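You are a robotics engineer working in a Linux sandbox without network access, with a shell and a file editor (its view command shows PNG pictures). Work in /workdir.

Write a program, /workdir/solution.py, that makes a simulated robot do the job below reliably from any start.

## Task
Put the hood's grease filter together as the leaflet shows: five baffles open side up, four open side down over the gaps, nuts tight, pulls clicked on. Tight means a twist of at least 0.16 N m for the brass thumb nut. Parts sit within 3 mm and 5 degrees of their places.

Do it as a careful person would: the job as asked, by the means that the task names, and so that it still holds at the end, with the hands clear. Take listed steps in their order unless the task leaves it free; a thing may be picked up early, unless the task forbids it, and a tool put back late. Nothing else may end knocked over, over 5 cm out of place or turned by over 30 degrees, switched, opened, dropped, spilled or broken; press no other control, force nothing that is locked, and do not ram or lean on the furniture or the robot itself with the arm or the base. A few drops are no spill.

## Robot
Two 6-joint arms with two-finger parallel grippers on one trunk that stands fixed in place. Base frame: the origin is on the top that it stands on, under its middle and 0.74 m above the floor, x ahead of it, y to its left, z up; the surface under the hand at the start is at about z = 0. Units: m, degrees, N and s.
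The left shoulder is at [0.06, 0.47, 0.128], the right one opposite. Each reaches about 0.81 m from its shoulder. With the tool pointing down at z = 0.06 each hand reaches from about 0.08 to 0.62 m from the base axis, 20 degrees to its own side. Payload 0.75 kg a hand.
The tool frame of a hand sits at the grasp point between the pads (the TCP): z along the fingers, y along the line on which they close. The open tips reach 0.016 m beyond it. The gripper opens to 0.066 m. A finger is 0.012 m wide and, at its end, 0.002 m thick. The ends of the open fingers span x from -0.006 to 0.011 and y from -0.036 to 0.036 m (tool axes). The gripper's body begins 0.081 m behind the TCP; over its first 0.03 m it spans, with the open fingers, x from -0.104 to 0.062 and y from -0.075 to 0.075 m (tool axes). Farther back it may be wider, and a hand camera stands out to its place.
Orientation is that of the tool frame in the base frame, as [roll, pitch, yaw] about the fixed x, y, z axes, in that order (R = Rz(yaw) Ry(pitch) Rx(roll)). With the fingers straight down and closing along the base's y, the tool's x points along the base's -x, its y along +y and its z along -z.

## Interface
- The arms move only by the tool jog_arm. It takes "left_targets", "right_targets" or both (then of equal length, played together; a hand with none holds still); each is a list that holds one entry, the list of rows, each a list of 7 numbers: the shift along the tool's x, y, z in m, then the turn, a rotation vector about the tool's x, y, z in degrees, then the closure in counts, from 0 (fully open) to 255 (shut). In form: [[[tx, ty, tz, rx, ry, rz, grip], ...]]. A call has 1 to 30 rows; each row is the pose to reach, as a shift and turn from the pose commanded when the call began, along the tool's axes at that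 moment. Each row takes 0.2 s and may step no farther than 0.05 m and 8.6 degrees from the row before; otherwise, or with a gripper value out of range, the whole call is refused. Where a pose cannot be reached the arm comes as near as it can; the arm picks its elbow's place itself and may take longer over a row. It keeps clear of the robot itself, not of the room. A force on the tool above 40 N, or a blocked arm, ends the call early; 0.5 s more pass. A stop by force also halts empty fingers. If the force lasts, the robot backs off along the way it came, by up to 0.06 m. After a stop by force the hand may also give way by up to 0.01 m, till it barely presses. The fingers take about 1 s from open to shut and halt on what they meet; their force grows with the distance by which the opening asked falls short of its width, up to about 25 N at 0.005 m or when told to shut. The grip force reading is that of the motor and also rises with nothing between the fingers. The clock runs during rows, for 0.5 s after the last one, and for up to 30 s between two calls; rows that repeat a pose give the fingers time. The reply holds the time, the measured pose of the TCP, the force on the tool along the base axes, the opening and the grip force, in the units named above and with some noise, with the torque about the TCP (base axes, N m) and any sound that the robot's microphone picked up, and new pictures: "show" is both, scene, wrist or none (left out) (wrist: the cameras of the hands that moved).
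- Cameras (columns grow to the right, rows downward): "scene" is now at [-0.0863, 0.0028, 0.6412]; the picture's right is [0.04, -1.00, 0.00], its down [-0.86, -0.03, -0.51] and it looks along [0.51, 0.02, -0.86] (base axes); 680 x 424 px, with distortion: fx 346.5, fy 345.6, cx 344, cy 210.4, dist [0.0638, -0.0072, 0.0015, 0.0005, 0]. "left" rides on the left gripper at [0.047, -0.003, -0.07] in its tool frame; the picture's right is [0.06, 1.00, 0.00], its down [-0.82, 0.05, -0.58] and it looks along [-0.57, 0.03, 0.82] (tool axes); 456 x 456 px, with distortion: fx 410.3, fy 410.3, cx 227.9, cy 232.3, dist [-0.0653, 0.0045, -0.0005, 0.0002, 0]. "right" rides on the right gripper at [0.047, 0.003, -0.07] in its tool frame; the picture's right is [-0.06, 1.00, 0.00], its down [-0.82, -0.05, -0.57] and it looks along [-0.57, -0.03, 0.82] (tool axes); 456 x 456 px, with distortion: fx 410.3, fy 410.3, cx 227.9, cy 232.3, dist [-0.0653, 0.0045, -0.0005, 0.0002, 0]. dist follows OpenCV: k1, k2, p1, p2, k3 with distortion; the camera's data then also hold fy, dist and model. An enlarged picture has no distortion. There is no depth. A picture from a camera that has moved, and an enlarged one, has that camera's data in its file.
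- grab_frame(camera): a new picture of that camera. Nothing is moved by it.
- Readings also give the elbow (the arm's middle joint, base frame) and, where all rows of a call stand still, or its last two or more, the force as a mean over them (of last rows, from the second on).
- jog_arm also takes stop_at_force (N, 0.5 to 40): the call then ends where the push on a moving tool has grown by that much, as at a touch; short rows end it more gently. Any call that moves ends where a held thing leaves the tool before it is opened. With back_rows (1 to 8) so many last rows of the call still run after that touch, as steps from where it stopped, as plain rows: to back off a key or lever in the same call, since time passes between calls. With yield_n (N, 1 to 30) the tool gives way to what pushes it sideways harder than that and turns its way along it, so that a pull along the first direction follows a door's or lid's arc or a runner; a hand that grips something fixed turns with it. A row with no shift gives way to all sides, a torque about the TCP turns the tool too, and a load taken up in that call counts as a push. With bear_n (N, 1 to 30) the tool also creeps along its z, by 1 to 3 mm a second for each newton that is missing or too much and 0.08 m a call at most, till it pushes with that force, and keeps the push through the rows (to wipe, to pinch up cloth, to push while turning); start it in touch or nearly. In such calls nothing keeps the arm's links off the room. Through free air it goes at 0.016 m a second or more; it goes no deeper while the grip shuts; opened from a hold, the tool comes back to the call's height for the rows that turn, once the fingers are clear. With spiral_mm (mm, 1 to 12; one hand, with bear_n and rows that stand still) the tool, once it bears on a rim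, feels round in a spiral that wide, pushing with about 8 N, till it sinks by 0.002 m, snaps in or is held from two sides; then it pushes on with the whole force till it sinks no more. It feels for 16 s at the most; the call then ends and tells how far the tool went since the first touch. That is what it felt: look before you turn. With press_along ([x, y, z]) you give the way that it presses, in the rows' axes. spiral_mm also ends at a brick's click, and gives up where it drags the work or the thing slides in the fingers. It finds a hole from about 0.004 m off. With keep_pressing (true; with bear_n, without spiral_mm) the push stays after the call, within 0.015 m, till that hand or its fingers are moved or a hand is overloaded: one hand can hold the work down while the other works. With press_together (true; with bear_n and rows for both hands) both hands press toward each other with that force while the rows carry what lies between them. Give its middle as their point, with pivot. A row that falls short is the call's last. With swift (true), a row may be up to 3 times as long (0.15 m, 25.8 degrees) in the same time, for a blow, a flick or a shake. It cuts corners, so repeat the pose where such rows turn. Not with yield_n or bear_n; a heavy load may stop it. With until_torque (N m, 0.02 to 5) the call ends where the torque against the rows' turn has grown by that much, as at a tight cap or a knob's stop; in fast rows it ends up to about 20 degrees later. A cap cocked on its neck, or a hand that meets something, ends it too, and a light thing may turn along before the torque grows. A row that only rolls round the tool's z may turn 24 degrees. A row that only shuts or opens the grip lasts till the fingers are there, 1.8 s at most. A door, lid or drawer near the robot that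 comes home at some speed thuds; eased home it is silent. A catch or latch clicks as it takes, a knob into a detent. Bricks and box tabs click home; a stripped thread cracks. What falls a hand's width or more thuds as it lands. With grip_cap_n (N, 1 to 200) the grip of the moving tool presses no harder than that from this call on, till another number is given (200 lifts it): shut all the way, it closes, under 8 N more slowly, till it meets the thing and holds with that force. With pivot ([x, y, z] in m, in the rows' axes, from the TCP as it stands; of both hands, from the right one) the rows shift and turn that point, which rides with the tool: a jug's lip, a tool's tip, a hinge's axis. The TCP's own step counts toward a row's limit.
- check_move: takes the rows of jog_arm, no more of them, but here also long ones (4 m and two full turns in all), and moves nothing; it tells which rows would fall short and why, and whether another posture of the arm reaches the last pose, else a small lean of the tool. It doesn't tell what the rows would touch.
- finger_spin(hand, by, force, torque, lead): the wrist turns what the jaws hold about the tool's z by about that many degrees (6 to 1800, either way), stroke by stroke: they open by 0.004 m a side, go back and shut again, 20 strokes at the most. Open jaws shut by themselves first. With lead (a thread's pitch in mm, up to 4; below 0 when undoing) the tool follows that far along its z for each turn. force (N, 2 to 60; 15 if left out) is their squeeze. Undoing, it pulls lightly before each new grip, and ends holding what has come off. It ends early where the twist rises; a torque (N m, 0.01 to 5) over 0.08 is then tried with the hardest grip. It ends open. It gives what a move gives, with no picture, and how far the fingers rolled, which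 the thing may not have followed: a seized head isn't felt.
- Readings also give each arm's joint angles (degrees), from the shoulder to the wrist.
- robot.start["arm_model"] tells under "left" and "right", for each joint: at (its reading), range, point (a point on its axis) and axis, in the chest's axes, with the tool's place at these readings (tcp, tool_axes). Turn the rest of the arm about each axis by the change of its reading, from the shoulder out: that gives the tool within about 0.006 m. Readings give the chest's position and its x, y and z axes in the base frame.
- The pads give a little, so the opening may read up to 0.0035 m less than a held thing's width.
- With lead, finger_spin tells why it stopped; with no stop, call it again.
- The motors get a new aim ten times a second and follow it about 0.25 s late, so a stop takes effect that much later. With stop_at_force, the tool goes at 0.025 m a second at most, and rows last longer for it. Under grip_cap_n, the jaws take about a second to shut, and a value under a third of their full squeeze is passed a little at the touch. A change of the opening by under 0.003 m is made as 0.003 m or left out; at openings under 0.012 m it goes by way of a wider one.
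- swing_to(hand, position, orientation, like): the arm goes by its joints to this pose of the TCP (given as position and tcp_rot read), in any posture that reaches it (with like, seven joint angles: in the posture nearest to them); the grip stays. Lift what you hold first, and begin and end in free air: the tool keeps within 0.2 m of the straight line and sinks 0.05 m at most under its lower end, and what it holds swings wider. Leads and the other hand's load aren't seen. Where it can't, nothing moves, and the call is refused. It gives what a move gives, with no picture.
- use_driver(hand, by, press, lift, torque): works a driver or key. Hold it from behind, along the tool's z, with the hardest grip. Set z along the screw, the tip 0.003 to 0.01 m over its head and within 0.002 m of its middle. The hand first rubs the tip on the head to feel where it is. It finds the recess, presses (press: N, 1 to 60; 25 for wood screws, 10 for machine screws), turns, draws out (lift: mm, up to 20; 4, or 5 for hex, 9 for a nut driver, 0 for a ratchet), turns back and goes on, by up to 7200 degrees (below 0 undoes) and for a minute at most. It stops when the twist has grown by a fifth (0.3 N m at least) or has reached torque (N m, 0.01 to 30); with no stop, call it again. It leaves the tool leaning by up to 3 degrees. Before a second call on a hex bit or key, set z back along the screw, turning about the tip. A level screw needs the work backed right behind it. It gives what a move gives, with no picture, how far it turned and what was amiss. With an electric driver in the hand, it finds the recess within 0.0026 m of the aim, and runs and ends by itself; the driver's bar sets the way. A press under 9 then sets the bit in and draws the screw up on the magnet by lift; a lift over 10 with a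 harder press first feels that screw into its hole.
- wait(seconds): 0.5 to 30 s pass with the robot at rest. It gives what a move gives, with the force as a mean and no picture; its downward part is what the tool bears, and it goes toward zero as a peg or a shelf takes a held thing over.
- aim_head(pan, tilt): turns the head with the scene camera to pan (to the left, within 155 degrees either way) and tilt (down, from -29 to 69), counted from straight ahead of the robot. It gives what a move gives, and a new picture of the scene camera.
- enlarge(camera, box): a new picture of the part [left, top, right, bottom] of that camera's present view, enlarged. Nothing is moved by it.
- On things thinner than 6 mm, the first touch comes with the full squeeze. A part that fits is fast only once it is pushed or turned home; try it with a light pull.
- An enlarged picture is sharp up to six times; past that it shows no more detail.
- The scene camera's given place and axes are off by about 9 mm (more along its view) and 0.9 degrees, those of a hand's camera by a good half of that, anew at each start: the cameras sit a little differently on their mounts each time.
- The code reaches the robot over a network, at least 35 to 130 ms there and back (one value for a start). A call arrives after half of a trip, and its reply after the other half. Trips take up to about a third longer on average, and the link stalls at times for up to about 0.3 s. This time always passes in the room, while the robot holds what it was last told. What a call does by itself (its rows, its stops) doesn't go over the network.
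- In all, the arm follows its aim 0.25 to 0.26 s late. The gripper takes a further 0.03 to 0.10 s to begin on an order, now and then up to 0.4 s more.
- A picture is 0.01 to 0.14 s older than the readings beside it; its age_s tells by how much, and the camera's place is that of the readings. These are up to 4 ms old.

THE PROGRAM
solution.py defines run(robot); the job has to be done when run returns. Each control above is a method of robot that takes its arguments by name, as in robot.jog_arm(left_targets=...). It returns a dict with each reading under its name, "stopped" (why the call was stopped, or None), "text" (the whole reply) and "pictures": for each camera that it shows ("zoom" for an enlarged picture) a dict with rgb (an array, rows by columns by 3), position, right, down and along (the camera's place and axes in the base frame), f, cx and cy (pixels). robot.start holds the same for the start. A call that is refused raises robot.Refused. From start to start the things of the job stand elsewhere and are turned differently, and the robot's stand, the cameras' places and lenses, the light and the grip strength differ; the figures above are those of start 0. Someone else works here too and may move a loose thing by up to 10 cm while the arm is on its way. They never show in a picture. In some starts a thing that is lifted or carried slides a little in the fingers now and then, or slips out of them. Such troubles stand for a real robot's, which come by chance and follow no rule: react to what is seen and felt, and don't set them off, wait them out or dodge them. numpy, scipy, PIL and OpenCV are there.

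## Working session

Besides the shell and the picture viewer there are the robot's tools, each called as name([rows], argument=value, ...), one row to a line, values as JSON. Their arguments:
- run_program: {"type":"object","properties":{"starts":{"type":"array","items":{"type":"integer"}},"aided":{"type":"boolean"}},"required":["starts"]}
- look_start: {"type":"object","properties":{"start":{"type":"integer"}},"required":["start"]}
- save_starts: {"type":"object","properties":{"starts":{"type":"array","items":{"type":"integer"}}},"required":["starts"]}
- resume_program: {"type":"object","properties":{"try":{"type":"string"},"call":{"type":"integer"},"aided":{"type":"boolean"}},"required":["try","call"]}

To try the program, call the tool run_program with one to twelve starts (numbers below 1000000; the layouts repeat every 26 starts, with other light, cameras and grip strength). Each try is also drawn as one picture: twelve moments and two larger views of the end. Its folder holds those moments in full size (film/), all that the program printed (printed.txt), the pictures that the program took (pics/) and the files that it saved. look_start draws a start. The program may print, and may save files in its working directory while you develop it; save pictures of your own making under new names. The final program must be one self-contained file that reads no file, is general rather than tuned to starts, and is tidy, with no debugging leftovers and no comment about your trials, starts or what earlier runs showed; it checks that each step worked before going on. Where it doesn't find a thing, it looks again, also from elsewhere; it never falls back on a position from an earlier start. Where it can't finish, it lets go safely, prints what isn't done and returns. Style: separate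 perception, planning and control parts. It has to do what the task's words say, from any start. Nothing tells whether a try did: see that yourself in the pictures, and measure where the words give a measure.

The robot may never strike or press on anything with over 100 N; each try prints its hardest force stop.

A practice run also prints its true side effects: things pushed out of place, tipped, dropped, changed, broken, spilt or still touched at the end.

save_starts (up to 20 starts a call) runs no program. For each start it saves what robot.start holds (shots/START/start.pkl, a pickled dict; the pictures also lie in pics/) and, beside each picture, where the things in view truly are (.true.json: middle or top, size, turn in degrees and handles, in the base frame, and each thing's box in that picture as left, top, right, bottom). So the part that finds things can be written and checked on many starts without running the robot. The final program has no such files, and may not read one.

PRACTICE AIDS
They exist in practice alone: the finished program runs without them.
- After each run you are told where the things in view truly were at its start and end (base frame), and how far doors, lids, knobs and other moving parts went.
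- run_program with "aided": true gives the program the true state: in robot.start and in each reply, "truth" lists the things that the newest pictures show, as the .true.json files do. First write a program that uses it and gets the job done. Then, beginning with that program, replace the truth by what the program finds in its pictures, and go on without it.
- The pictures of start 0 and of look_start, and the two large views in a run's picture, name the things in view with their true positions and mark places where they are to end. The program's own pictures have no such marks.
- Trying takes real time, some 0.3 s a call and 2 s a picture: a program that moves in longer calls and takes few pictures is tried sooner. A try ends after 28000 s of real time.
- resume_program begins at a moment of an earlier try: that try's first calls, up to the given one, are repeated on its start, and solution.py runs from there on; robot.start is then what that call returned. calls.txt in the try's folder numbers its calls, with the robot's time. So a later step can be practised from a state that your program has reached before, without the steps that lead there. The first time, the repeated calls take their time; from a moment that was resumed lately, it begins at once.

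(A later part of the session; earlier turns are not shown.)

```bash
cd /workdir; cat src/e_eyes.py
```

```text
# ======================================================================================
# Perception: the bench and the things on it
# ======================================================================================

class Thing(Body):
    """The frame, a part, a mat or the leaflet. Its parent is the hand that holds it or the frame that it sits in.

    It is `pinned` once its ends have been seen. `sureness` is the merit by which its way up beat the other one.
    """

    def __init__(self, belief, kind):
        super().__init__(belief, None, np.eye(4), spread(0, 0))
        self.kind, self.found, self.pinned, self.sureness, self.setbacks = kind, False, False, 0.0, 0

    @property
    def shape(self):
        return self.kind.shape

    def set_loose(self, place, deviations):
        """Starts afresh from a pose in the room; the doubt is along its heading, across it and upward."""
        self.put(None, place, spread(0, 0))
        self.belief.loosen(self.block, deviations, place[:3, :3].T @ rot(Z * heading(place)))

    def misfit(self, target):
        """How far its ends are from those at a target pose: the most sideways, and the highest."""
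        misses = carry(self.pose(), self.kind.ends) - carry(target, self.kind.ends)
        return float(np.hypot(misses[:, 0], misses[:, 1]).max()), float(misses[:, 2].max())


class Relief:
    """The height of whatever stands on the table, as a grid."""

    CELL = 1.5 * MM
    CORNER, SIZE = np.array([-0.24, -0.9]), np.array([760, 1200])

    def __init__(self, solids):
        self.tight = np.zeros(self.SIZE, np.float32)
        for shape, place in solids:
            for planes, corners in shape.solids:
                normals = planes[:, :3] @ place[:3, :3].T
                self._add(normals, planes[:, 3] - normals @ place[:3, 3], carry(place, corners))
        self.roomy = cv2.dilate(self.tight, np.ones((5, 5)))

    def _cells(self, points):
        return ((points[..., :2] - self.CORNER) / self.CELL + 0.5).astype(int).clip(0, self.SIZE - 1)

    def _add(self, normals, offsets, corners):
        low, high = self._cells(corners.min(axis=0) - self.CELL), self._cells(corners.max(axis=0) + self.CELL) + 1
        xs, ys = (self.CORNER[k] + self.CELL * np.arange(low[k], high[k]) for k in (0, 1))
        offsets = offsets - 0.6 * self.CELL * np.hypot(normals[:, 0], normals[:, 1])
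        room = -(xs[:, None, None] * normals[:, 0] + ys[:, None] * normals[:, 1] + offsets)
        up = normals[:, 2] > 1e-4
        top = (room[..., up] / normals[up, 2]).min(axis=2)
        inside = (room[..., ~up] >= top[..., None] * normals[~up, 2]).all(axis=2)
        window = self.tight[low[0]:high[0], low[1]:high[1]]
        np.maximum(window, np.where(inside, np.minimum(top, corners[:, 2].max()), 0), out=window)

    def under(self, points, roomy=False):
        """The heights at these points; `roomy` counts in what stands a few millimetres beside them."""
        cells = self._cells(points)
        return (self.roomy if roomy else self.tight)[cells[..., 0], cells[..., 1]]

    def headroom(self, points, roomy=False):
        """How far the lowest of each set of points stays above it."""
        return (points[..., 2] - self.under(points, roomy)).min(axis=-1)


class Bench:
    """Everything that is known about the robot's arms and what stands around them."""

    def __init__(self, start):
        self.belief = Belief()
        self.hands = {side: Hand(self.belief, side, start) for side in SIDES}
        self.things = [Thing(self.belief, kind) for kind in KINDS for _ in range(kind.count)]
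        self.frame, self.leaflet = self.things[:2]
        self.fixtures = [(HEAD_POLE, np.eye(4))]
        self.fixtures += [(ARM_BASE, shift(*hand.linkage.shoulder[:2])) for hand in self.hands.values()]

    def found(self):
        return [thing for thing in self.things if thing.found]

    def missing(self, kind):
        """The things not found that may turn out to be of this kind."""
        return [thing for thing in self.things if thing.kind.name == kind.name and not thing.found]

    def loose(self, kind):
        return [thing for thing in self.found() if thing.kind is kind and thing.parent is None]

    def held(self, side):
        return next((thing for thing in self.found() if thing.parent is self.hands[side]), None)

    def relief(self, without=()):
        """The relief of all that is not held. The leaflet counts with a margin and with the wall behind it."""
        standing = [thing for thing in self.found() if thing not in without and not isinstance(thing.parent, Hand)]
        return Relief(self.fixtures + [(BACKDROP if thing is self.leaflet else thing.shape, thing.pose())
                                       for thing in standing])


class Eyes:
    """Takes pictures and corrects the belief by them."""

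    PINNED = 0.7

    def __init__(self, link, bench):
        self.link, self.bench, self.belief, self.hands = link, bench, bench.belief, bench.hands
        self.wide = View(link.reply["pictures"]["scene"])
        self.head = Body(self.belief, None, self.wide.reported, spread((4.5, 4.5, 8), 0.6))
        for side, hand in self.hands.items():
            hand.read_view(View(link.reply["pictures"][side]))

    def from_hand(self, side):
        hand = self.hands[side]
        view = View(self.link.call("grab_frame", camera=side)["pictures"][side])
        hand.read_view(view)
        view.camera = hand.camera
        return view

    def aim_head(self, point):
        x, y, z = point - self.head.pose()[:3, 3]
        pan, tilt = math.atan2(point[1], point[0] + 0.12) / DEG, math.atan2(-z, math.hypot(x, y)) / DEG
        self.wide = View(self.link.call("aim_head", pan=pan, tilt=min(tilt, 68.0))["pictures"]["scene"])
        self.head.nominal = self.wide.reported

    def from_head(self, points, border=0.02):
        """An enlarged picture of the head's camera that holds these points."""
        if not self.wide.contains(self.wide.project(carry(inv(self.head.pose()), points)), 15).all():
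            self.aim_head(points.mean(axis=0))
        local = carry(inv(self.head.pose()), points)
        pixels = self.wide.project(local)
        half = np.ptp(pixels, axis=0) / 2 + border * self.wide.focal / local[:, 2].mean()
        half = np.clip((half / self.wide.size).max(), 1 / 12, 0.45) * self.wide.size
        middle = np.clip((pixels.min(axis=0) + pixels.max(axis=0)) / 2, half, self.wide.size - half)
        corners = np.r_[middle - half, middle + half].round().astype(int).tolist()
        view = View(self.link.call("enlarge", camera="scene", box=corners)["pictures"]["zoom"])
        self.head.nominal, view.camera = view.reported, self.head
        return view

    def blockers(self, view, thing, state=None):
        """The (shape, pose, margin) of whatever may hide a thing in a picture."""
        found = [(other.shape, other.pose(state), -0.12 * MM) for other in self.bench.found()
                 if thing not in (other, other.parent) and other.kind is not MATS]
        for hand in self.hands.values():
            solids = hand.solids(hand.joints, state)
            found.append((*solids[0], 1.5 * MM))
            if view.camera is not hand.camera:
                found += [(*solid, 5 * MM) for solid in solids[1:]]
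        return found

    def fit(self, view, thing, doubt=np.zeros(6), start=None):
        """Fits a thing to a picture, together with the parts that sit in it.

        For this fit alone, the thing is supposed to be in more doubt, and to have slipped along its length as far
        as a `start` pose in the camera's axes.
        """
        before = thing.nominal, self.belief.covariance.copy()
        if start is not None:
            thing.slip((inv(thing.pose()) @ view.camera.pose() @ start)[0, 3])
        thing.loosen(doubt)
        shape = thing.shape.joined([(part.shape, part.local()) for part in self.bench.found() if part.parent is thing])
        fit = self.belief.fit(view, view.camera, thing, shape, functools.partial(self.blockers, view, thing), start)
        fit.supposed, fit.doubt = (thing.nominal, self.belief.covariance), doubt
        thing.nominal, self.belief.covariance = before
        return fit

    def pin(self, view, thing, fit):
        """The fit of a long part whose ends don't show where they should, made anew wherever along it they do."""
        if not thing.kind.is_long or thing.parent is self.bench.frame or fit.pinned > 0.8 or fit.support < 0.35:
            return fit
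        other = self.fit(view, thing, fit.doubt + spread((1.5, 0, 0), 0), fit.best_slide())
        other.merit -= 5 * thing.pinned
        return other if other.pinned > self.PINNED and other.merit > fit.merit else fit

    def learn(self, thing, fit):
        thing.nominal, self.belief.covariance = fit.supposed
        self.belief.accept(fit)
        thing.pinned = thing.pinned or fit.pinned > self.PINNED

    def see(self, view, thing, least, *jumps):
        """Whether the picture shows the thing about where it is believed to be; if so, the belief learns from it.

        With `jumps`, the thing may also have moved by about one of them since it was last seen, and a long part
        any way along its length.
        """
        fit = self.fit(view, thing)
        if jumps:
            fit = self.pin(view, thing, fit)
            if fit.support < 0.85 and fit.extent > (45 if thing.kind is FRAMES else 0):
                others = [self.fit(view, thing, jump * [not thing.kind.is_long, 1, 1, 1, 1, 1]) for jump in jumps]
                other = max(others, key=lambda fit: fit.merit)
                if other.merit > fit.merit + 0.8 * math.sqrt(other.extent):
                    fit = self.pin(view, thing, other)
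        if fit.support >= least:
            self.learn(thing, fit)
        return fit.support >= least

    def see_from_afar(self, view, thing, least):
        """Like `see` for a camera whose own place may still be far from known."""
        fit = self.fit(view, thing)
        if fit.support < 0.78:
            fit.widen()
        if fit.support >= least:
            self.learn(thing, fit)
        return fit.support >= least

    def see_in_all(self, views, thing, least, jump):
        """Like `see` with several pictures, which have to show together that the thing has moved."""
        start, accounts = (self.belief.mean, self.belief.covariance), []
        for doubt, order in ((0 * jump, views), (jump, views), (jump, views[::-1])):
            self.belief.mean, self.belief.covariance = (array.copy() for array in start)
            thing.loosen(doubt)
            fits = []
            for view in order:
                fits.append(self.fit(view, thing))
                if fits[-1].support >= least:
                    self.learn(thing, fits[-1])
            merit = sum(fit.merit for fit in fits) - 0.8 * doubt.any() * math.sqrt(sum(fit.extent for fit in fits))
            accounts.append((merit, max(fit.support for fit in fits), self.belief.mean, self.belief.covariance))
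        _, support, self.belief.mean, self.belief.covariance = max(accounts, key=lambda account: account[0])
        return support >= least

    def see_fingers(self, view, side):
        """Finds where the hand's camera sits by the outline of the empty fingers."""
        hand = self.hands[side]
        fit = self.belief.fit(view, hand.camera, hand, finger_faces(round(hand.opening / MM)), lambda state: [])
        if fit.support >= 0.7:
            self.belief.accept(fit)
        return fit.support >= 0.7
```

```bash
cd /workdir; cat src/f_finder.py
```

```text
# ======================================================================================
# Perception: searching for things
# ======================================================================================

class Overhead:
    """A picture redrawn as a map of a level plane, with x along its columns and y along its rows."""

    CELL = 1.5 * MM
    XS, YS = np.arange(-0.08, 0.76, CELL), np.arange(-0.78, 0.78, CELL)

    def __init__(self, view, height):
        camera = view.camera.pose()
        self.eye = camera[:3, 3]
        points = np.dstack([*np.meshgrid(self.XS, self.YS), np.full((len(self.YS), len(self.XS)), height)])
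        local = carry(inv(camera), points.reshape(-1, 3))
        pixels = view.project(local)
        seen = (view.contains(pixels) & (local[:, 2] > 0.05)).reshape(points.shape[:2])
        x, y, columns, rows = cv2.boundingRect(seen.astype(np.uint8))
        window = np.s_[y:y + max(rows, 1), x:x + max(columns, 1)]
        self.points, self.seen = points[window], seen[window].astype(np.uint8)
        grid = pixels.reshape(*seen.shape, 2)[window].astype(np.float32)
        blur = max(0.3, 0.4 * self.CELL * view.focal[0] / (self.eye[2] - height))
        self.log = cv2.remap(cv2.GaussianBlur(view.log, (0, 0), blur), grid, None, cv2.INTER_LINEAR,
                             borderMode=cv2.BORDER_REPLICATE)

    def _inner(self, cells):
        square = np.ones((2 * cells + 1,) * 2, np.uint8)
        return cv2.erode(self.seen, square, borderType=cv2.BORDER_CONSTANT, borderValue=0)

    @staticmethod
    def _peaks(score, least):
        return zip(*np.nonzero((score > least) & (score == cv2.dilate(score, np.ones((13, 13))))))

    def spots(self, colour, least):
        """(score, point, yaw) of the nut-sized spots in which a mix of the colours stands out from all around."""
        value = self.log @ np.float32(colour)
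        around = cv2.GaussianBlur(value, (0, 0), 1.5)
        ring = np.sort([np.roll(around, (round(15 * math.cos(a)), round(15 * math.sin(a))), (0, 1))
                        for a in np.arange(8) * math.pi / 4], axis=0)
        score = (cv2.GaussianBlur(value, (0, 0), 3.5) - ring[-2]) * self._inner(15)
        return [(score[cell], self.points[cell], 0.0) for cell in self._peaks(score, least)]

    def rectangles(self, outlines, least):
        """(score, point, yaw) of the places where edges form rectangles of these sizes about one middle."""
        field = cv2.GaussianBlur(edge_field(self.log), (0, 0), 0.8) * self._inner(3)[..., None]
        half, run, sides = math.ceil(norm(outlines[0]) / 2 / self.CELL), np.linspace(-0.5, 0.5, 400), []
        for length, width in outlines:
            end_share = max(0.3, width / (length + width))
            sides += [(np.c_[run * length, np.full(400, s * width / 2)], end_share - 1) for s in (1, -1)]
            sides += [(np.c_[np.full(400, s * length / 2), run * width], end_share) for s in (1, -1)]
        best, yaws = np.zeros((2, *self.seen.shape), np.float32)
        for yaw in np.arange(-90, 90, 2) * DEG:
            kernel = np.zeros((2 * half + 1,) * 2, np.float32)
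            for points, weight in sides:
                columns, rows = (points @ rot(Z * yaw)[:2, :2].T / self.CELL + half).round().astype(int).T
                np.add.at(kernel, (rows, columns), weight / 800 / len(outlines))
            along = field @ np.float32([math.cos(2 * yaw), math.sin(2 * yaw)])
            score = cv2.filter2D(along, -1, kernel, borderType=cv2.BORDER_CONSTANT)
            yaws[score > best] = yaw
            best = np.maximum(best, score)
        return [(best[cell], self.points[cell], float(yaws[cell])) for cell in self._peaks(best, least)]

    def candidates(self, kind):
        if kind is NUTS:
            return self.spots((0, 1, -1), 0.18)
        if kind is PULLS:
            return self.spots((0, -2, 1), 0.35)
        period = math.pi / 2 if kind is FRAMES else math.pi
        return [(score, point, wrap(yaw, period)) for score, point, yaw in self.rectangles(kind.outlines, 0.35)]


class Finder:
    """Finds missing things: it lists likely places in pictures and tries each way of lying on a closer one."""

    TILES = [box((x - 0.2, x + 0.2), (y - 0.28, y + 0.28), (0,)) for y in (0.5, 0.17, -0.17, -0.5) for x in (0.2, 0.5)]
    CLEAR = 0.74

    def __init__(self, eyes):
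        self.eyes, self.bench = eyes, eyes.bench
        self.refuted, self.lost = [], []

    def search(self, kinds, areas, least):
        """Searches these areas of the table with the head's camera."""
        if any(map(self.bench.missing, kinds)):
            maps = [Overhead(self.eyes.from_head(area, 0.0), 20 * MM) for area in areas]
            for kind in kinds:
                self._verify(kind, maps, least)

    def search_view(self, kinds, view, least):
        """Searches a picture of a hand's camera."""
        for kind in kinds:
            self._verify(kind, [Overhead(view, 20 * MM)], least, view)

    def find_leaflet(self):
        """The leaflet stands behind the frame. If it doesn't show, that place is kept clear of all the same."""
        leaflet, (x, y, _) = self.bench.leaflet, self.bench.frame.pose()[:3, 3]
        leaflet.put(None, shift(x + 0.16, y), spread((12, 15, 0.5), (0.05, 1.5, 2)))
        self.eyes.see(self.eyes.from_head(carry(leaflet.pose(), LEAFLET.corners), 0.03), leaflet, 0.5)
        leaflet.found = True

    def lose(self, thing):
        """Notes that a thing isn't where it was believed to be."""
        self.refuted.append((thing.kind, thing.pose()[:3, 3]))
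        self.lost.append(thing)
        thing.found, thing.pinned, thing.sureness = False, False, 0.0
        thing.set_loose(thing.pose(), spread(0, 0))

    def around(self, thing, reach):
        """The loose parts that come within reach of a thing's middle."""
        return [other for other in self.bench.found() if other.kind.mass and not other.parent
                and other.shape.distance(carry(inv(other.pose()), [thing.pose()[:3, 3]]))[0] < reach]

    def still_there(self, view, thing):
        """False, with the thing noted as lost, if it should show clearly in a picture and doesn't."""
        if self.eyes.see(view, thing, 0.42, spread((2, 2, 1), (1, 1, 1.5))):
            return True
        if self.eyes.fit(view, thing).extent < 25 or self._hidden(view.camera.pose()[:3, 3], thing.pose()[:3, 3]):
            return True
        self.lose(thing)
        return False

    def in_seat(self, thing, seat):
        """Whether a part that has left the fingers near a seat lies in it after all."""
        before, place = thing.pose(), self.bench.frame.pose() @ seat.above(0)
        if norm((before - place)[:2, 3]) > 0.1:
            return False
        thing.set_loose(place, spread(0, 0))
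        seen = self.confirm(self.eyes.from_head(carry(place, thing.shape.corners), 0.03), thing, 0.7)
        if seen and seat.admits(*thing.misfit(place)) and thing.pose()[2, 2] * place[2, 2] > 0.98:
            thing.put(self.bench.frame, seat.above(0), spread(0.5, 0.3))
            thing.found = True
            return True
        thing.set_loose(before, spread(2, 2))
        return False

    def confirm(self, view, thing, least):
        """Whether a closer picture shows a loose part as believed, and not the other way up."""
        place, relief = thing.pose(), self.bench.relief([thing])
        places = [place] + [place @ INVERTED] * (len(thing.kind.rests) > 1)
        fit, _ = self._best(view, thing, places, relief, 4)
        if fit.support >= least:
            self.eyes.learn(thing, fit)
        return fit.support >= least

    def _verify(self, kind, maps, least, close_view=None):
        """Tries the likeliest places of these maps; for long parts, then also those on top of known things."""
        if not self.bench.missing(kind):
            return
        candidates = [(*candidate, overhead.eye) for overhead in maps for candidate in overhead.candidates(kind)]
        candidates.sort(key=lambda candidate: self._doubt(kind, candidate[1]) - candidate[0])
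        tried, relief = [], self.bench.relief()
        for on_others in (False, True)[:1 + bool(kind.is_long and self.refuted and not close_view)]:
            budget = len(tried) + 6 + 2 * len(self.bench.missing(kind))
            for _, point, yaw, eye in candidates:
                if len(tried) == budget or not self.bench.missing(kind):
                    break
                place = self._lying(kind, UPRIGHT, yaw, eye, point, relief)
                if (any(norm(offset(inv(other) @ place) * [1, 1, 1, 0.1, 0.1, 0.1]) < 10 * MM for other in tried)
                        or self._hidden(eye, point) or self._known(kind, place, eye, point) != on_others):
                    continue
                tried.append(place)
                view = close_view or self.eyes.from_head(carry(place, kind.shape.corners), 0.025)
                if self._discover(view, kind, (yaw, eye, point), relief, least):
                    relief = self.bench.relief()

    def _discover(self, view, kind, sighting, relief, least):
        """Takes a missing thing as found if a picture shows it clearly, lying in some way where it was sighted.

        A long part that nearly fits is tried once more where that fit has put it, since it may rest otherwise there.
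        """
        thing = self.bench.missing(kind)[0]
        thing.kind, results = kind, []
        for _ in range(1 + kind.is_long):
            places = [self._lying(kind, rest, *sighting, relief) for rest in kind.rests]
            results.append(self._best(view, thing, places, relief, 8 if kind in (FRAMES, MATS) else 5))
            fit, place = results[-1][0], view.camera.pose() @ results[-1][0].fitted
            if not least - 0.15 < self._clarity(kind, fit) < self.CLEAR:
                break
            top = carry(place, kind.shape.corners)[:, 2].max()
            sighting = heading(place), sighting[1], np.r_[place[:2, 3], top]
        fit, lead = max(results, key=lambda result: result[0].merit)
        overlap = self._overlap(kind, view.camera.pose() @ fit.fitted)
        if self._clarity(kind, fit) - min(0.25, 2 * overlap) < least:
            return False
        if kind.is_long and self._borrowed(view, thing, fit) > 0.4 * fit.merit:
            return False
        self.eyes.learn(thing, fit)
        thing.found, thing.sureness = True, lead * (kind is BAFFLES)
        return True

    @staticmethod
    def _clarity(kind, fit):
        """How clearly a fit shows a thing. Any straight edge passes for a long part's side, so its ends count more."""
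        return (fit.support + fit.pinned) / 2 - 0.04 if kind.is_long else fit.support + 0.2 * (kind is MATS)

    def _borrowed(self, view, thing, fit):
        """The merit of the known things' edges that show where a thing, as it was fitted, would hide them."""
        back, merit = inv(fit.fitted), 0.0
        points = carry(view.camera.pose() @ fit.fitted, thing.shape.skin(8 * MM))
        for other in self.bench.found():
            if not other.parent and other.shape.distance(carry(inv(other.pose()), points)).min() < 0.02:
                known = self.eyes.fit(view, other)
                if known.support:
                    edges = carry(back @ known.fitted, known.shape.points[known.chosen])
                    merit += (known.weight * (known.found - Fit.BY_CHANCE)) @ thing.shape.hides(back[:3, 3], edges, MM)
        return merit

    def _doubt(self, kind, point):
        return 0.15 * sum(other is kind and norm((point - place)[:2]) < 25 * MM for other, place in self.refuted)

    def _hidden(self, eye, point):
        solids = self.bench.fixtures[1:] + [(LEAFLET, self.bench.leaflet.pose())] * self.bench.leaflet.found
        solids += [solid for hand in self.bench.hands.values() for solid in hand.solids(hand.joints)]
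        outside = [(shape, inv(place)) for shape, place in solids if shape.distance(carry(inv(place), [eye]))[0] > 0.01]
        return any(shape.hides(carry(back, [eye])[0], carry(back, [point]))[0] for shape, back in outside)

    def _known(self, kind, place, eye, point):
        """Whether a candidate is something that was found before."""
        if kind.is_round:
            ray = unit(point - eye)
            return any(norm(np.cross(other.pose()[:3, 3] - eye, ray)) < 13 * MM
                       for other in self.bench.found() if other.kind.is_round)
        return self._overlap(kind, place, 20 * MM) > 0.4

    def _overlap(self, kind, place, reach=0.0):
        """The largest share of a thing at this pose that lies within another, or at most `reach` above it."""
        points, shares = carry(place, kind.shape.skin(8 * MM) * [0.97, 0.9, 0.7]), [0.0]
        for other in self.bench.found():
            local = carry(inv(other.pose()), points)
            if other.kind is FRAMES:
                shares.append((FRAME.distance(local) < reach / 4).mean())
            elif other.kind is not MATS or kind is MATS:
                low, high = other.shape.corners.min(axis=0), other.shape.corners.max(axis=0)
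                shares.append(((local > low - reach * Z) & (local < high + reach * Z)).all(axis=1).mean())
        return max(shares)

    @staticmethod
    def _ground(kind, place, relief):
        """The height and the slope at which a thing at this pose would balance, and whether other things bear it."""
        if not kind.mass:
            return 0.0, 0.0, False
        along = np.linspace(-1, 1, 40) * (5 * MM if kind.is_round else kind.ends[1, 0])
        heights = relief.under(place[:3, 3] + np.outer(along, rot(Z * heading(place))[:, 0]))
        halves = heights.reshape(2, -1).max(axis=1)
        uneven = bool(np.ptp(halves) > 2 * MM or halves.min() > 12 * MM)
        if kind.is_round:
            return float(halves.min()), 0.0, uneven
        slopes = (heights[20:] - heights[:20, None]) / (along[20:] - along[:20, None])
        levels = heights[:20, None] - slopes * along[:20, None]
        return float(levels.max()), float(slopes.flat[levels.argmax()]), uneven

    def _lying(self, kind, rest, yaw, eye, point, relief):
        """The pose of a thing whose top shows on the ray to a point and that lies in this way on what is under it."""
        corners = carry(rest, kind.shape.corners)[:, 2]
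        showing = 9 * MM if kind.is_round else 28 * MM if kind is FRAMES else np.ptp(corners)
        for level in np.arange(45, -1, -1) * MM:
            x, y, _ = eye + (point - eye) * (eye[2] - level - showing) / (eye[2] - point[2])
            ground, slope, _ = self._ground(kind, flat(x, y, 0, yaw), relief)
            if level <= max(ground + 0.5 * MM, 15 * MM * (kind is BARS)):
                break
        pitch = -math.atan(slope) if level <= ground + MM else 0.0
        return flat(x, y, level - corners.min(), yaw) @ turn(Y, pitch) @ rest

    def _suppose(self, thing, place, relief, scatter_mm):
        """Sets a thing at a pose, with as much doubt about its height and tilt as what it lies on leaves."""
        kind = thing.kind
        level, _, uneven = self._ground(kind, place, relief)
        tilted = abs(place[2, 2]) < math.cos(8 * DEG)
        if kind.is_round:
            height, turns = (3, (10, 10, 18)) if tilted else (3, (7, 7, 0.1)) if uneven else (0.5, (1, 1, 0.1))
        elif tilted or kind is EDGEWISE:
            height, turns = 6, (7, 3.5, 2)
        elif uneven or (kind.mass and abs(carry(place, kind.shape.corners)[:, 2].min() - level) > 1.5 * MM):
            height, turns = 4, (3, 2.5, 2)
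        else:
            height, turns = 0.4 if kind.mass else 0.05, (0.05, 0.05, 2)
        lengthwise = scatter_mm * (1.8 if kind.is_long else 1)
        thing.set_loose(place, spread((lengthwise, scatter_mm, 5 if kind is BARS else height), turns))

    def _best(self, view, thing, places, relief, scatter_mm):
        """Sets a thing at the best of some poses, of which the first is the likeliest; gives the fit and its lead."""
        fits, thing.pinned = [], False
        for place in places:
            self._suppose(thing, place, relief, scatter_mm)
            fits.append(self.eyes.pin(view, thing, self.eyes.fit(view, thing)))
            if len(fits) == 2 and thing.kind.is_long and max(self._clarity(thing.kind, fit) for fit in fits) > self.CLEAR:
                break
        head_start = np.clip(0.6 * thing.sureness, 1.8, 12)
        merits = np.array([fit.merit - head_start * min(k, 3) for k, fit in enumerate(fits)])
        best = int(merits.argmax())
        self._suppose(thing, places[best], relief, scatter_mm)
        return fits[best], merits[best] - np.delete(merits, best).max(initial=0)
```

```bash
cd /workdir; cat src/j_job.py
```

```text
# ======================================================================================
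# The job
# ======================================================================================

class Job:
    """Works through the leaflet's steps, one move at a time, and plans anew after each."""

    MOST_SETBACKS, MOST_MOVES = 10, 24
    PARTS = (BARS, MATS, BAFFLES, EDGEWISE, NUTS, PULLS)
    # The opening at which the fingers are looked at too (mm), the point of the frame, the distance, yaw and lean.
    CALIBRATION_VIEWS = ((66, (0, 0.05), 0.34, 0, 10), (50, (0.02, 0.02), 0.26, -40, 5),
                         (None, (0.06, 0.08), 0.22, 35, -5), (None, (-0.06, 0.06), 0.22, -80, 15),
                         (None, (0.03, 0.1), 0.2, 0, -10))

    def __init__(self, robot):
        self.bench = Bench(robot.start)
        link = Link(robot, self.bench.hands)
        self.eyes = Eyes(link, self.bench)
        self.finder, self.planner = Finder(self.eyes), Planner(self.bench)
        self.skills = Skills(link, self.bench, self.eyes, self.finder, self.planner)
        self.fastening = Fastening(self.skills)
        self.steps = leaflet_steps()
        self.prepared, self.drawn = 0, False
        self.thing = self.seat = self.troubled = None
        self.searched_for, self.setbacks_in_hand = set(), 0

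    def open_seats(self):
        """The seats that are not done, step by step."""
        steps = [[seat for seat in step if not seat.done] for step in self.steps]
        return [step for step in steps if step]

    def work(self):
        """Goes on until all is done, or until one seat has taken too many tries."""
        preparations = [self.find_frame, *(functools.partial(self.calibrate, side) for side in SIDES), self.survey,
                        self.draw_frame]
        setbacks = moves = 0
        while self.open_seats() and setbacks <= self.MOST_SETBACKS and moves <= self.MOST_MOVES:
            left = sum(map(len, self.open_seats())) - self.prepared
            try:
                if self.prepared < len(preparations):
                    preparations[self.prepared]()
                    self.prepared += 1
                else:
                    self.advance()
            except Setback as setback:
                print(f"Trying again: {setback}.")
                setbacks += 1
                self.recover()
            moves += 1
            if sum(map(len, self.open_seats())) - self.prepared < left:
                setbacks = moves = 0

    def finish(self):
        """Puts down what is still held, takes the hands away and tells what isn't done."""
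        for side in SIDES:
            for _ in range(3):
                try:
                    if thing := self.bench.held(side):
                        self.skills.set_down(side, thing, self.planner.spot(side, thing))
                    self.skills.park(side)
                    break
                except Setback:
                    self.recover()
        undone = [seat.name for step in self.open_seats() for seat in step]
        print("Not done: " + ", ".join(undone) + "." if undone else "The grease filter is put together.")

    # --- getting ready

    def find_frame(self):
        self.skills.park(*SIDES)
        middle = [box((0.15, 0.55), (-0.33, 0.33), (0,))]
        for areas, least in (middle, 0.75), (Finder.TILES, 0.7), (middle, 0.62):
            self.finder.search([FRAMES], areas, least)
        if not self.bench.frame.found:
            raise Setback("the frame doesn't show")
        if not self.bench.leaflet.found:
            self.finder.find_leaflet()

    def calibrate(self, side):
        """Looks at the frame from several postures, which shows how the arm and its camera truly stand."""
        arm = self.skills.arms[side]
        outward, seen = arm.hand.linkage.outward, 0
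        for opening, (x, y), distance, yaw, lean in self.CALIBRATION_VIEWS:
            point = carry(self.bench.frame.pose(), [(x, y * outward, 0.02)])[0]
            arm.ask_opening(opening * MM if opening else FULL_OPENING)
            self.skills.go_to(side, self.planner.viewpoint(side, point, distance, [yaw * outward * DEG], lean * DEG))
            view = self.eyes.from_hand(side)
            if opening:
                self.eyes.see_fingers(view, side)
            seen += self.eyes.see_from_afar(view, self.bench.frame, 0.63)
        if seen < 4:
            arm.hand.forget()
            raise Setback(f"the {side} hand's camera doesn't show the frame")

    def survey(self):
        self.skills.park(*SIDES)
        self.finder.search(self.PARTS, Finder.TILES, 0.7)
        self.bench.fixtures += [(BAR_RESTS, bar.pose()) for bar in self.bench.loose(BARS)]

    def draw_frame(self):
        plan = self.planner.frame_pull()
        if plan and not self.drawn:
            self.drawn = True
            self.skills.draw_frame(*plan)

    # --- the work

    def advance(self):
        """Makes the next move: fastens a part that lies on its seat, goes on with a held one, or picks one up."""
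        seats, *later = self.open_seats()
        laid = next((seat for seat in seats if seat.thing), None)
        side = next((side for side in SIDES if self.bench.held(side)), None)
        if not self.bench.frame.found:
            self.find_frame()
        elif laid:
            self.thing = laid.thing
            (self.fastening.screw if laid.kind is NUTS else self.fastening.press)(laid)
        elif side:
            self.carry_on(side, self.bench.held(side), self.seat)
        elif self.troubled or self.finder.lost:
            self.take_stock(seats)
        else:
            self.fetch(seats, sum(later, []))

    def fetch(self, seats, later_seats):
        kind = seats[0].kind
        self.look_for(kind)
        pick = self.planner.next_pick(EDGEWISE, seats, []) or self.planner.next_pick(kind, seats, later_seats)
        if not pick:
            for thing in self.bench.loose(kind) + self.bench.loose(EDGEWISE):
                self.finder.lose(thing)
            raise Setback(f"no {kind.name} is to be seen that can be taken and brought to its seat")
        self.seat, self.thing, self.setbacks_in_hand = pick.seat, pick.thing, 0
        self.skills.pick(pick.side, pick.thing, pick.tool, pick.place, pick.play)

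    def carry_on(self, side, thing, seat):
        """Takes a held part one move nearer to its seat.

        One that keeps giving trouble, or that lay on its side, is laid down and found anew.
        """
        if self.setbacks_in_hand >= 2 or thing.kind is EDGEWISE:
            self.setbacks_in_hand = 0
            self.skills.set_down(side, thing, self.planner.spot(side, thing))
            self.finder.lose(thing)
            return
        move, plan = self.planner.next_move(side, thing, seat)
        if move == "pass":
            self.skills.pass_on(side, thing, *plan)
        elif move == "set down":
            self.skills.set_down(side, thing, plan)
        else:
            self.skills.lay_in(side, thing, seat, plan)

    def take_stock(self, seats):
        """After a setback, checks the parts near it and searches for those that have gone from their places."""
        self.skills.park(*SIDES)
        self.skills.check_frame()
        troubled, self.troubled = self.troubled, None
        if troubled and not troubled.parent:
            if self.seat in seats and self.finder.in_seat(troubled, self.seat):
                self.seat.take(troubled)
            for thing in self.finder.around(troubled, 0.11):
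                self.finder.still_there(self.skills.overview(thing), thing)
        lost, self.finder.lost = [thing for thing in self.finder.lost if not thing.found], []
        kinds = self.alike(*(thing.kind for thing in lost))
        areas = [thing.pose()[:3, 3] * [1, 1, 0] + box((-0.22, 0.22), (-0.24, 0.24), (0,)) for thing in lost]
        self.finder.search(kinds, areas, 0.68)

    def alike(self, *kinds):
        """The kinds as which parts of these kinds may be found."""
        return [other for other in self.PARTS if any(other.name == kind.name for kind in kinds)]

    def look_for(self, kind):
        """Searches for the missing parts of a kind: all over with the head's camera, then with the hands' cameras."""
        missing = self.bench.missing(kind)
        if not missing or (self.bench.loose(kind) and self.searched_for.issuperset(missing)):
            return
        self.skills.park(*SIDES)
        self.finder.search(self.alike(kind), Finder.TILES, 0.68)
        for x, y in ((0.13, 0.63), (0.4, 0.6), (0.6, 0.35), (0.35, 0.33), (0.1, 0.2), (0.32, 0.05)):
            for side in SIDES[::-1]:
                if self.bench.missing(kind):
                    point = np.array([x, y * self.bench.hands[side].linkage.outward, 0])
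                    yaws = np.arange(8) * 45 * DEG
                    self.skills.go_to(side, self.planner.viewpoint(side, point, 0.34, yaws, 15 * DEG))
                    self.finder.search_view(self.alike(kind), self.eyes.from_hand(side), 0.62)
        if self.bench.missing(kind):
            self.skills.park(*SIDES)
            self.finder.search(self.alike(kind), Finder.TILES, 0.55)
        self.searched_for = set(self.bench.missing(kind))

    def recover(self):
        """Brings both hands into free air after a setback, and notes a part that has left the fingers."""
        if self.thing:
            self.thing.setbacks += 1
            self.troubled = self.thing
            self.setbacks_in_hand += 1
        for side in sorted(SIDES, key=lambda side: self.bench.held(side) is not None):
            try:
                self.skills.get_clear(side)
            except Setback as setback:
                print(f"While getting clear, {setback}.")


def run(robot):
    job = Job(robot)
    job.work()
    job.finish()
```

```bash
cd /workdir; cat src/i_skills.py
```

```text
# ======================================================================================
# Control: the steps of the work
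# ======================================================================================

class Skills:
    """The handling steps. Each looks before it acts, checks its result and raises a Setback if that is wrong."""

    SLIDE_IN_HAND, PIVOT_IN_HAND = spread((5, 0.3, 4), (0.5, 5, 0.5)), spread((1.3, 0.3, 1.1), (0.5, 9, 0.5))
    FRAME_NUDGE = spread((5, 5, 0), (0, 0, 1.2))
    PARK = np.radians([58, -5, 100, 0, 85, 0])

    def __init__(self, link, bench, eyes, finder, planner):
        self.link, self.bench, self.eyes, self.finder, self.planner = link, bench, eyes, finder, planner
        self.arms = {side: Arm(link, hand) for side, hand in bench.hands.items()}
        self.frame = bench.frame

    # --- getting about

    def travel(self, side, joints):
        arm = self.arms[side]
        if not arm.tracked:
            arm.regain_track()
        arm.follow(self.planner.path(side, arm.goal, joints))

    def _parking(self, side):
        return self.PARK * [self.arms[side].hand.linkage.outward, 1, 1, 1, 1, 1]

    def parked(self, side):
        return np.abs(self.arms[side].goal - self._parking(side)).max() < 3 * DEG

    def park(self, *sides):
        for side in sides:
            if not self.parked(side):
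                self.travel(side, self._parking(side))

    def go_to(self, side, tool):
        """Brings a hand to a pose in free air, with the other arm out of the way."""
        hand = self.arms[side].hand
        self.park(OTHER[side])
        self.travel(side, hand.joints_for(hand.leaned(tool)).clip(hand.linkage.lowest, hand.linkage.highest))

    def rise(self, side, back=0.0):
        """Draws the tool back along its own axis by `back`, and then up until it is above everything."""
        arm = self.arms[side]
        drawn = arm.intended() @ shift(z=-back)
        arm.slide(drawn, shift(z=max(0.0, 0.105 - drawn[2, 3])) @ drawn)
        if gap(arm.hand.pose(), arm.intended())[2] > 25 * MM:
            arm.slide(arm.hand.pose())
            raise Setback(f"the {side} hand is held down")

    def get_clear(self, side):
        """Gets a hand into free air from wherever a setback has left it."""
        arm, thing = self.arms[side], self.bench.held(side)
        if thing and not self.grips(side, thing.kind):
            self.finder.lose(thing)
            thing, arm.load = None, 0.0
        if not thing and arm.closure == 255:
            arm.open_to(max(arm.hand.opening + NARROW_PLAY, 0.04))
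        if not self.parked(side):
            self.rise(side, 0.0 if thing else 0.05)

    # --- looking

    def see_frame(self, view):
        """Follows the frame, which the work may push about a little."""
        self.frame.loosen(spread((0.2, 0.2, 0), (0, 0, 0.05)))
        return self.eyes.see(view, self.frame, 0.45, self.FRAME_NUDGE)

    def check_frame(self, *views):
        """Follows the frame in pictures that have to show it; if none does, the head has another look."""
        if not any([self.see_frame(view) for view in views]) and not self.see_frame(self.overview(self.frame)):
            self.frame.found = False
            raise Setback("the frame isn't where it was")

    def overview(self, *things):
        """A picture of the head's camera that holds these things."""
        return self.eyes.from_head(np.vstack([carry(thing.pose(), thing.shape.corners) for thing in things]), 0.015)

    def grips(self, side, kind):
        """Whether the shut fingers stand as far apart as they do on a part of this kind."""
        return -4 * MM < self.arms[side].hand.opening - kind.width < 3 * MM

    def watch(self, side, thing, *others, bearing=False):
        """Looks at the frame and at a held part, which may have moved in the fingers. Returns whether that shows.

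        The head looks too if things are named for it, or if the hand's camera leaves a doubt about a long part.
        A round part that is `bearing` on its seat only pivots.
        """
        if not self.grips(side, thing.kind):
            raise Setback(f"the {thing.kind.name} has left the {side} hand")
        view, before = self.eyes.from_hand(side), thing.local()
        self.see_frame(view)
        jumps = [self.PIVOT_IN_HAND, self.SLIDE_IN_HAND][:2 - bearing] if thing.kind.is_round else [self.SLIDE_IN_HAND]
        seen = self.eyes.see(view, thing, 0.5, *jumps)
        sure = seen and thing.pinned and norm(gap(before, thing.local())[:3]) < 2.5 * MM
        if others or (thing.kind.is_long and not sure):
            view = self.overview(thing, *others)
            (self.check_frame if self.frame in others else self.see_frame)(view)
            seen |= self.eyes.see(view, thing, 0.5, *jumps)
            seen = seen or self.eyes.see(view, thing, 0.55, 2.5 * self.SLIDE_IN_HAND)
        return seen

    # --- picking up

    def _close_on(self, side, thing, grip):
        """Goes in to a grip from close before it, shuts the fingers and takes the part as held."""
        arm, hand = self.arms[side], self.arms[side].hand
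        with contextlib.suppress(Shortfall):
            for _ in range(2):
                arm.learn_sag()
                arm.slide(thing.pose() @ grip, pace=0.25)
                if offset(inv(hand.pose()) @ thing.pose() @ grip)[2] < 3 * MM:
                    break
        x, y, z, _, pitch, _ = offset(inv(hand.pose()) @ thing.pose() @ grip)
        if z > 4 * MM or math.hypot(x, y) > 7 * MM:
            raise Setback(f"the {side} fingers have met something above the {thing.kind.name}")
        arm.open_to(0.0)
        if not self.grips(side, thing.kind):
            raise Setback(f"the {side} hand missed the {thing.kind.name}")
        square = grip @ about(PINCH, turn(X, math.atan(grip[1, 2] / grip[1, 1])))
        thing.put(hand, nudge([x, 0, z, 0, pitch, 0]) @ inv(square), spread((1, 0.4, 1), (0.7, 1, 0.5)))
        thing.pinned, arm.load = False, thing.kind.mass

    def pick(self, side, thing, tool, place, play):
        """Picks a part up, after a look from above and a close one; if it lies differently, the hand stays empty."""
        arm, spin, grip = self.arms[side], inv(thing.pose()) @ place, inv(place) @ tool

        def as_planned(seen):
            if not seen:
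                self.finder.lose(thing)
                raise Setback(f"the {thing.kind.name} isn't where it was")
            change = gap(place, thing.pose())
            if norm(change[:3]) < (8 + 2 * thing.setbacks) * MM and norm(change[3:]) < (10 + 5 * thing.setbacks) * DEG:
                return True
            thing.setbacks += 0.5
            self.rise(side)
            return False

        arm.ask_opening(thing.kind.width + play)
        self.go_to(side, tool @ shift(z=-0.09))
        thing.set_loose(thing.pose() @ spin, spread(0, 0))
        least = max(0.5, (0.58 if thing.kind.is_round else 0.68) - 0.07 * thing.setbacks)
        if not as_planned(self.finder.confirm(self.eyes.from_hand(side), thing, least)):
            return
        arm.slide(thing.pose() @ grip @ shift(z=-0.03))
        view = self.eyes.from_hand(side)
        if not as_planned(self.eyes.see(view, thing, 0.5, spread((4, 4, 1), (1, 1, 2)))):
            return
        neighbours = [other for other in self.finder.around(thing, 0.07) if other is not thing]
        if not all(self.finder.still_there(view, other) for other in neighbours):
            raise Setback(f"a part beside the {thing.kind.name} isn't where it was")
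        self._close_on(side, thing, grip)
        self.rise(side)
        self.watch(side, thing)

    def pass_on(self, side, thing, giving, spin, grip):
        """Hands a part to the other hand."""
        taker = self.arms[OTHER[side]]
        self.go_to(side, giving)
        self.watch(side, thing, thing)
        thing.put(thing.parent, thing.local() @ spin, spread(1.5, 1))
        taker.ask_opening(thing.kind.width + WIDE_PLAY + 4 * MM)
        self.travel(taker.side, taker.hand.joints_for(thing.pose() @ grip @ shift(z=-0.075)))
        taker.learn_sag()
        for back in (0.075, 0.028):
            if back < 0.075:
                taker.slide(thing.pose() @ grip @ shift(z=-back))
            if not self.eyes.see(self.eyes.from_hand(taker.side), thing, 0.5, spread(4, 2)):
                raise Setback(f"the {thing.kind.name} doesn't show to the other hand")
        self._close_on(taker.side, thing, grip)
        giver = self.arms[side]
        giver.open_to(thing.kind.width + WIDE_PLAY + 4 * MM)
        giver.load = 0.0
        giver.slide(giver.intended() @ shift(z=-0.075))
        self.park(side)
        self.watch(taker.side, thing)

    # --- putting down

    def _let_go(self, side, thing):
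        arm, place = self.arms[side], thing.pose()
        arm.open_to(thing.kind.width + NARROW_PLAY)
        arm.load = 0.0
        thing.set_loose(place, spread((2, 2, 1.5), 1))
        self.rise(side, 0.04)

    def set_down(self, side, thing, place):
        """Lays a held part on a free spot."""
        arm = self.arms[side]
        self.go_to(side, shift(z=0.075) @ place @ inv(thing.local()))
        self.watch(side, thing)
        arm.slide(shift(z=0.012) @ place @ inv(thing.local()))
        self.watch(side, thing, thing)
        arm.learn_sag()
        arm.slide(shift(z=-MM) @ place @ inv(thing.local()), pace=0.15)
        self._let_go(side, thing)
        thing.set_loose(place, spread((3, 3, 0.5), 1))

    @staticmethod
    def _downhill(thing):
        """The level direction towards the lower end of a part whose other end has been held up; else nothing."""
        ends = carry(thing.pose(), thing.kind.ends)
        slope = ends[ends[:, 2].argmin()] - ends[ends[:, 2].argmax()]
        return unit(slope * [1, 1, 0]) if slope[2] < -3 * MM else np.zeros(3)

    def _new_aim(self, side, thing, attempt):
        """By how much to shift the aim for a part that was held up.

        A baffle goes towards the end that got in. A round part is tried to both sides along the camera's line of sight.
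        """
        if thing.kind.is_round:
            sight = (self.arms[side].hand.camera.pose() - thing.pose())[:3, 3]
            return (1.4, -2.8, 1.4, 0)[attempt] * MM * unit(sight * [1, 1, 0])
        return (1.6, 1.2, 0.9, 0)[attempt] * MM * self._downhill(thing) * (thing.kind is BAFFLES)

    def _wiggle(self, side, tool, radii):
        """Circles about a pose, once with each radius."""
        steps = [radius * rot(Z * k * math.pi / 3)[:, 0] for radius in radii for k in range(7)]
        self.arms[side].slide(*(pose(step) @ tool for step in steps), tool, pace=0.05)

    def lay_in(self, side, thing, seat, place):
        """Lowers a held part into its seat. It stays in the hand if it has slid so far that the plan is void."""
        arm, spin, aside = self.arms[side], inv(self.frame.pose() @ seat.above(0)) @ place, np.zeros(3)

        def goal(height):
            return pose(aside) @ self.frame.pose() @ seat.above(height) @ spin

        def tool(height):
            return goal(height) @ inv(thing.local())

        def sinks_to(height, margin):
            arm.slide(tool(height), pace=0.1)
            self.watch(side, thing, bearing=True)
            if thing.misfit(goal(height))[1] > margin and not self._downhill(thing).any():
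                self._wiggle(side, tool(height), (2.5 * MM, (4 if thing.kind.is_round else 2.5) * MM))
                self.watch(side, thing, bearing=True)
            return thing.misfit(goal(height))[1] <= margin

        hover, dip = seat.entry + 5 * MM, (6 if thing.kind.is_round else 8) * MM
        allowed = 8 * MM if thing.kind is BARS else min(seat.caught, 4 * MM) + 0.5 * MM
        self.go_to(side, tool(max(hover + 0.03, 0.09 - goal(0)[2, 3])))
        for attempt in range(4):
            seen = self.watch(side, thing)
            if arm.hand.leeway(np.array([tool(0), tool(hover)])).min() < -0.5 * DEG:
                self.rise(side)
                return
            for look in range(4):
                arm.slide(tool(hover), pace=0.3)
                seen |= self.watch(side, thing, *[self.frame] * (look == 0))
                arm.learn_sag()
                if thing.misfit(goal(hover))[0] < (0.8 + 0.2 * look) * MM:
                    break
            if not seen and thing.setbacks < 4:
                raise Setback(f"it doesn't show how the {seat.name} lies in the fingers")
            if sinks_to(seat.entry - dip, 3.5 * MM) and sinks_to(-1.5 * MM, allowed):
                break
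            aside += self._new_aim(side, thing, attempt)
            arm.slide(shift(z=hover + 2 * MM) @ arm.intended())
        else:
            raise Setback(f"the {seat.name} doesn't go into its seat")
        self._let_go(side, thing)
        if not self.sits(side, thing, seat, seat.above(0) @ spin):
            raise Setback(f"the {seat.name} doesn't lie in its seat")
        seat.take(thing)

    def inspect(self, side, thing, local):
        """Looks with the hand's and the head's camera at a part that should have this pose in the frame.

        Returns how far it is off sideways and upward, or None if it doesn't show.
        """
        views = [self.eyes.from_hand(side), self.overview(self.frame)]
        self.check_frame(*views)
        thing.put(self.frame, local, spread((0.6, 0.6, 0.5), 0.3))
        jump = spread((3, 3, 5), 8) if thing.kind.is_round else spread((2.5, 2.5, 8), (4, 3, 1))
        return thing.misfit(self.frame.pose() @ local) if self.eyes.see_in_all(views, thing, 0.42, jump) else None

    def sits(self, side, thing, seat, local):
        """Whether a part is seen to have this pose in the frame. If not, it counts as loose."""
        misfit = self.inspect(side, thing, local)
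        if misfit and seat.admits(*misfit):
            thing.put(self.frame, local, spread(0.5, 0.3))
            return True
        thing.set_loose(thing.pose(), spread(2, 2))
        if not misfit:
            self.finder.lose(thing)
        return False

    def draw_frame(self, side, grip, way):
        """Draws the frame by its near rail."""
        arm, opening = self.arms[side], FRAMES.width + WIDE_PLAY + 4 * MM
        arm.ask_opening(opening)
        self.go_to(side, self.frame.pose() @ grip @ shift(z=-0.08))
        self.check_frame(self.eyes.from_hand(side))
        arm.slide(self.frame.pose() @ grip)
        arm.open_to(0.0)
        start = arm.hand.pose()
        for _ in range(2):
            share_done = gap(start, arm.hand.pose())[:3] @ way / (way @ way)
            arm.slide(pose(way * np.clip(1 - share_done, 0, 1)) @ arm.intended(), pace=0.2)
        drawn = pose(gap(start, arm.hand.pose())[:3] * [1, 1, 0]) @ self.frame.pose()
        self.frame.set_loose(drawn, spread((4, 4, 0.05), (0.05, 0.05, 2.5)))
        arm.slide(arm.hand.pose())
        arm.open_to(opening)
        self.rise(side, 0.04)
        self.check_frame(self.overview(self.frame), self.eyes.from_hand(side))


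class Fastening:
    """Fastens the parts that have been laid on their seats: screws the nuts down and clicks the pulls on."""

    OPENING = NUTS.width + 11 * MM
    SEATING_TWIST, LEAST_TWIST, WANTED_TWIST = 0.11, 0.21, 0.26
    TURNS_DOWN, FLAT = 6.5, 45 * DEG
    PUSHES, HARDEST_PUSH = (0, 12, 20, 26, 31, 36, 41, 46, 51), 29

    def __init__(self, skills):
        self.skills, self.frame = skills, skills.frame
        self.snaps = 0

    def _over(self, arm, seat, height, roll):
        """The tool's pose with the fingertips this far above the middle of a part that is home in its seat."""
        return arm.hand.upright((self.frame.pose() @ seat.place)[:3, 3] + height * Z, roll)

    def _look(self, arm):
        self.skills.check_frame(self.skills.eyes.from_hand(arm.side))

    def screw(self, seat):
        """Runs a nut down its stud, stroke by stroke, and tightens it."""
        nut = seat.thing
        side, rolls = self.skills.planner.upright_hand(nut.pose()[:3, 3] + 4 * MM * Z, self.OPENING, [nut])
        arm = self.skills.arms[side]
        arm.ask_opening(self.OPENING)
        self.skills.go_to(side, self._over(arm, seat, 0.05, rolls[0]))
        self._look(arm)
        arm.settle(self._over(arm, seat, 0.022, rolls[0]))
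        twist = self._run_down(arm, seat, *rolls)
        self.skills.rise(side, 0.03)
        misfit = self.skills.inspect(side, nut, seat.place)
        if seat.turns < 1 and not self.skills.sits(side, nut, seat, seat.above(0)):
            seat.thing = None
            raise Setback("the thumb nut isn't on its stud")
        down = misfit[1] < min(2 + 0.7 * nut.setbacks, 4) * MM if misfit else seat.turns > self.TURNS_DOWN - 1
        seat.done = down and twist >= self.LEAST_TWIST
        nut.put(self.frame, seat.place if down else seat.above(-3 * MM), spread(0.5, 0.3))
        if not seat.done:
            raise Setback("the thumb nut isn't tight on its bar")

    def _run_down(self, arm, seat, first, last):
        """Grips, rolls, lets go and rolls back until the nut is tight. Returns the twist that it held at last."""
        frictions, twist, misses, seated, doubted = [0.04], 0.0, 0, False, False
        for count in range(64):
            if count % 3 == 0 or misses or seated:
                self._look(arm)
            height = max(self.TURNS_DOWN - seat.turns - 1, -0.5 if seated else 2) - min(misses, 2)
            start = arm.goal[5]
            arm.settle(self._over(arm, seat, height * MM, start))
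            arm.open_to(0.0)
            if not self.skills.grips(arm.side, NUTS):
                misses += 1
            elif not seated:
                seated, misses = self._stroke(arm, seat, last, frictions), 0
            else:
                twist = self._tighten(arm, last, np.median(frictions))
                seated, misses = twist >= self.SEATING_TWIST, misses + (not arm.tracked)
                if twist >= self.LEAST_TWIST and seat.turns < self.TURNS_DOWN - 2 and not doubted:
                    arm.roll(first - arm.goal[5] - DEG)
                    twist, seated, doubted = 0.0, False, True
            seat.turns += (arm.goal[5] - start) / (2 * math.pi)
            arm.open_to(self.OPENING)
            if twist >= self.LEAST_TWIST or misses > 2:
                break
            arm.slide(shift(z=0.007 if arm.tracked else 0.02) @ arm.intended())
            if not arm.tracked:
                arm.regain_track()
            arm.roll(-((arm.goal[5] - first + 3 * DEG) // self.FLAT) * self.FLAT - 0.01 * DEG)
        return twist

    def _stroke(self, arm, seat, last, frictions):
        """Rolls the gripped nut on by a whole number of its flats. Returns whether it has met its seat."""
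        angle = max((last - arm.goal[5] + 3 * DEG) // self.FLAT, 1) * self.FLAT
        pace = 0.45 if seat.turns + angle / (2 * math.pi) > self.TURNS_DOWN - 1.1 else 1.0
        if arm.roll(angle, pace, until_torque=self.SEATING_TWIST):
            return True
        if arm.twist() - np.median(frictions) >= self.SEATING_TWIST:
            return True
        frictions.append(arm.twist())
        return False

    def _tighten(self, arm, last, friction):
        """Turns on in small steps until the nut holds the wanted twist. Returns the highest twist reached."""
        highest = 0.0
        for count in range(14):
            if arm.goal[5] > last - 2 * DEG or highest >= self.WANTED_TWIST:
                break
            if count >= 7 and highest < self.SEATING_TWIST:
                break
            step = np.clip((self.WANTED_TWIST - highest) * 50, 3, 8) * DEG
            if arm.roll(step):
                return highest
            highest = max(highest, arm.twist() - friction)
        arm.roll(-3 * DEG)
        return highest

    def press(self, seat):
        """Pushes a pull down with the fingertips until it is heard to snap on."""
        pull, skills = seat.thing, self.skills
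        top = PULL.corners[:, 2].max()
        side, rolls = skills.planner.upright_hand(pull.pose()[:3, 3] + (top + 4 * MM) * Z, 0.0, [pull])
        arm = skills.arms[side]
        roll = np.clip(arm.goal[5], *rolls)

        def tool(height):
            return self._over(arm, seat, top + height, roll) @ shift(-FINGER_MIDDLE)

        felt = False
        if skills.link.snaps == self.snaps:
            arm.ask_opening(4 * MM)
            skills.go_to(side, tool(0.04))
            self._look(arm)
            arm.slide(tool(0.014))
            for _ in range(3):
                self._look(arm)
                arm.settle(tool(0.006))
                felt |= self._push(arm, tool(-MM))
                arm.slide(tool(0.014))
                if skills.link.snaps > self.snaps:
                    break
            arm.ask_opening(FULL_OPENING)
            skills.rise(side)
        seat.done, self.snaps = skills.link.snaps > self.snaps, skills.link.snaps
        if seat.done:
            pull.put(self.frame, seat.place, spread(0.5, 0.3))
            return
        if not felt:
            skills.finder.lose(pull)
        if not felt or not skills.sits(side, pull, seat, seat.place):
            seat.thing = None
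        raise Setback("the pull didn't snap on")

    def _push(self, arm, tool):
        """Bears straight down at a pose, harder and harder, until something snaps. Returns whether it met anything."""
        try:
            for newtons in self.PUSHES:
                arm.load = -newtons / 9.81
                arm.slide(tool, pace=0.1)
                if gap(arm.hand.pose(), tool)[2] > 5 * MM:
                    return False
                if self.skills.link.snaps > self.snaps or arm.push() > self.HARDEST_PUSH:
                    break
            return True
        finally:
            arm.load = 0.0
```

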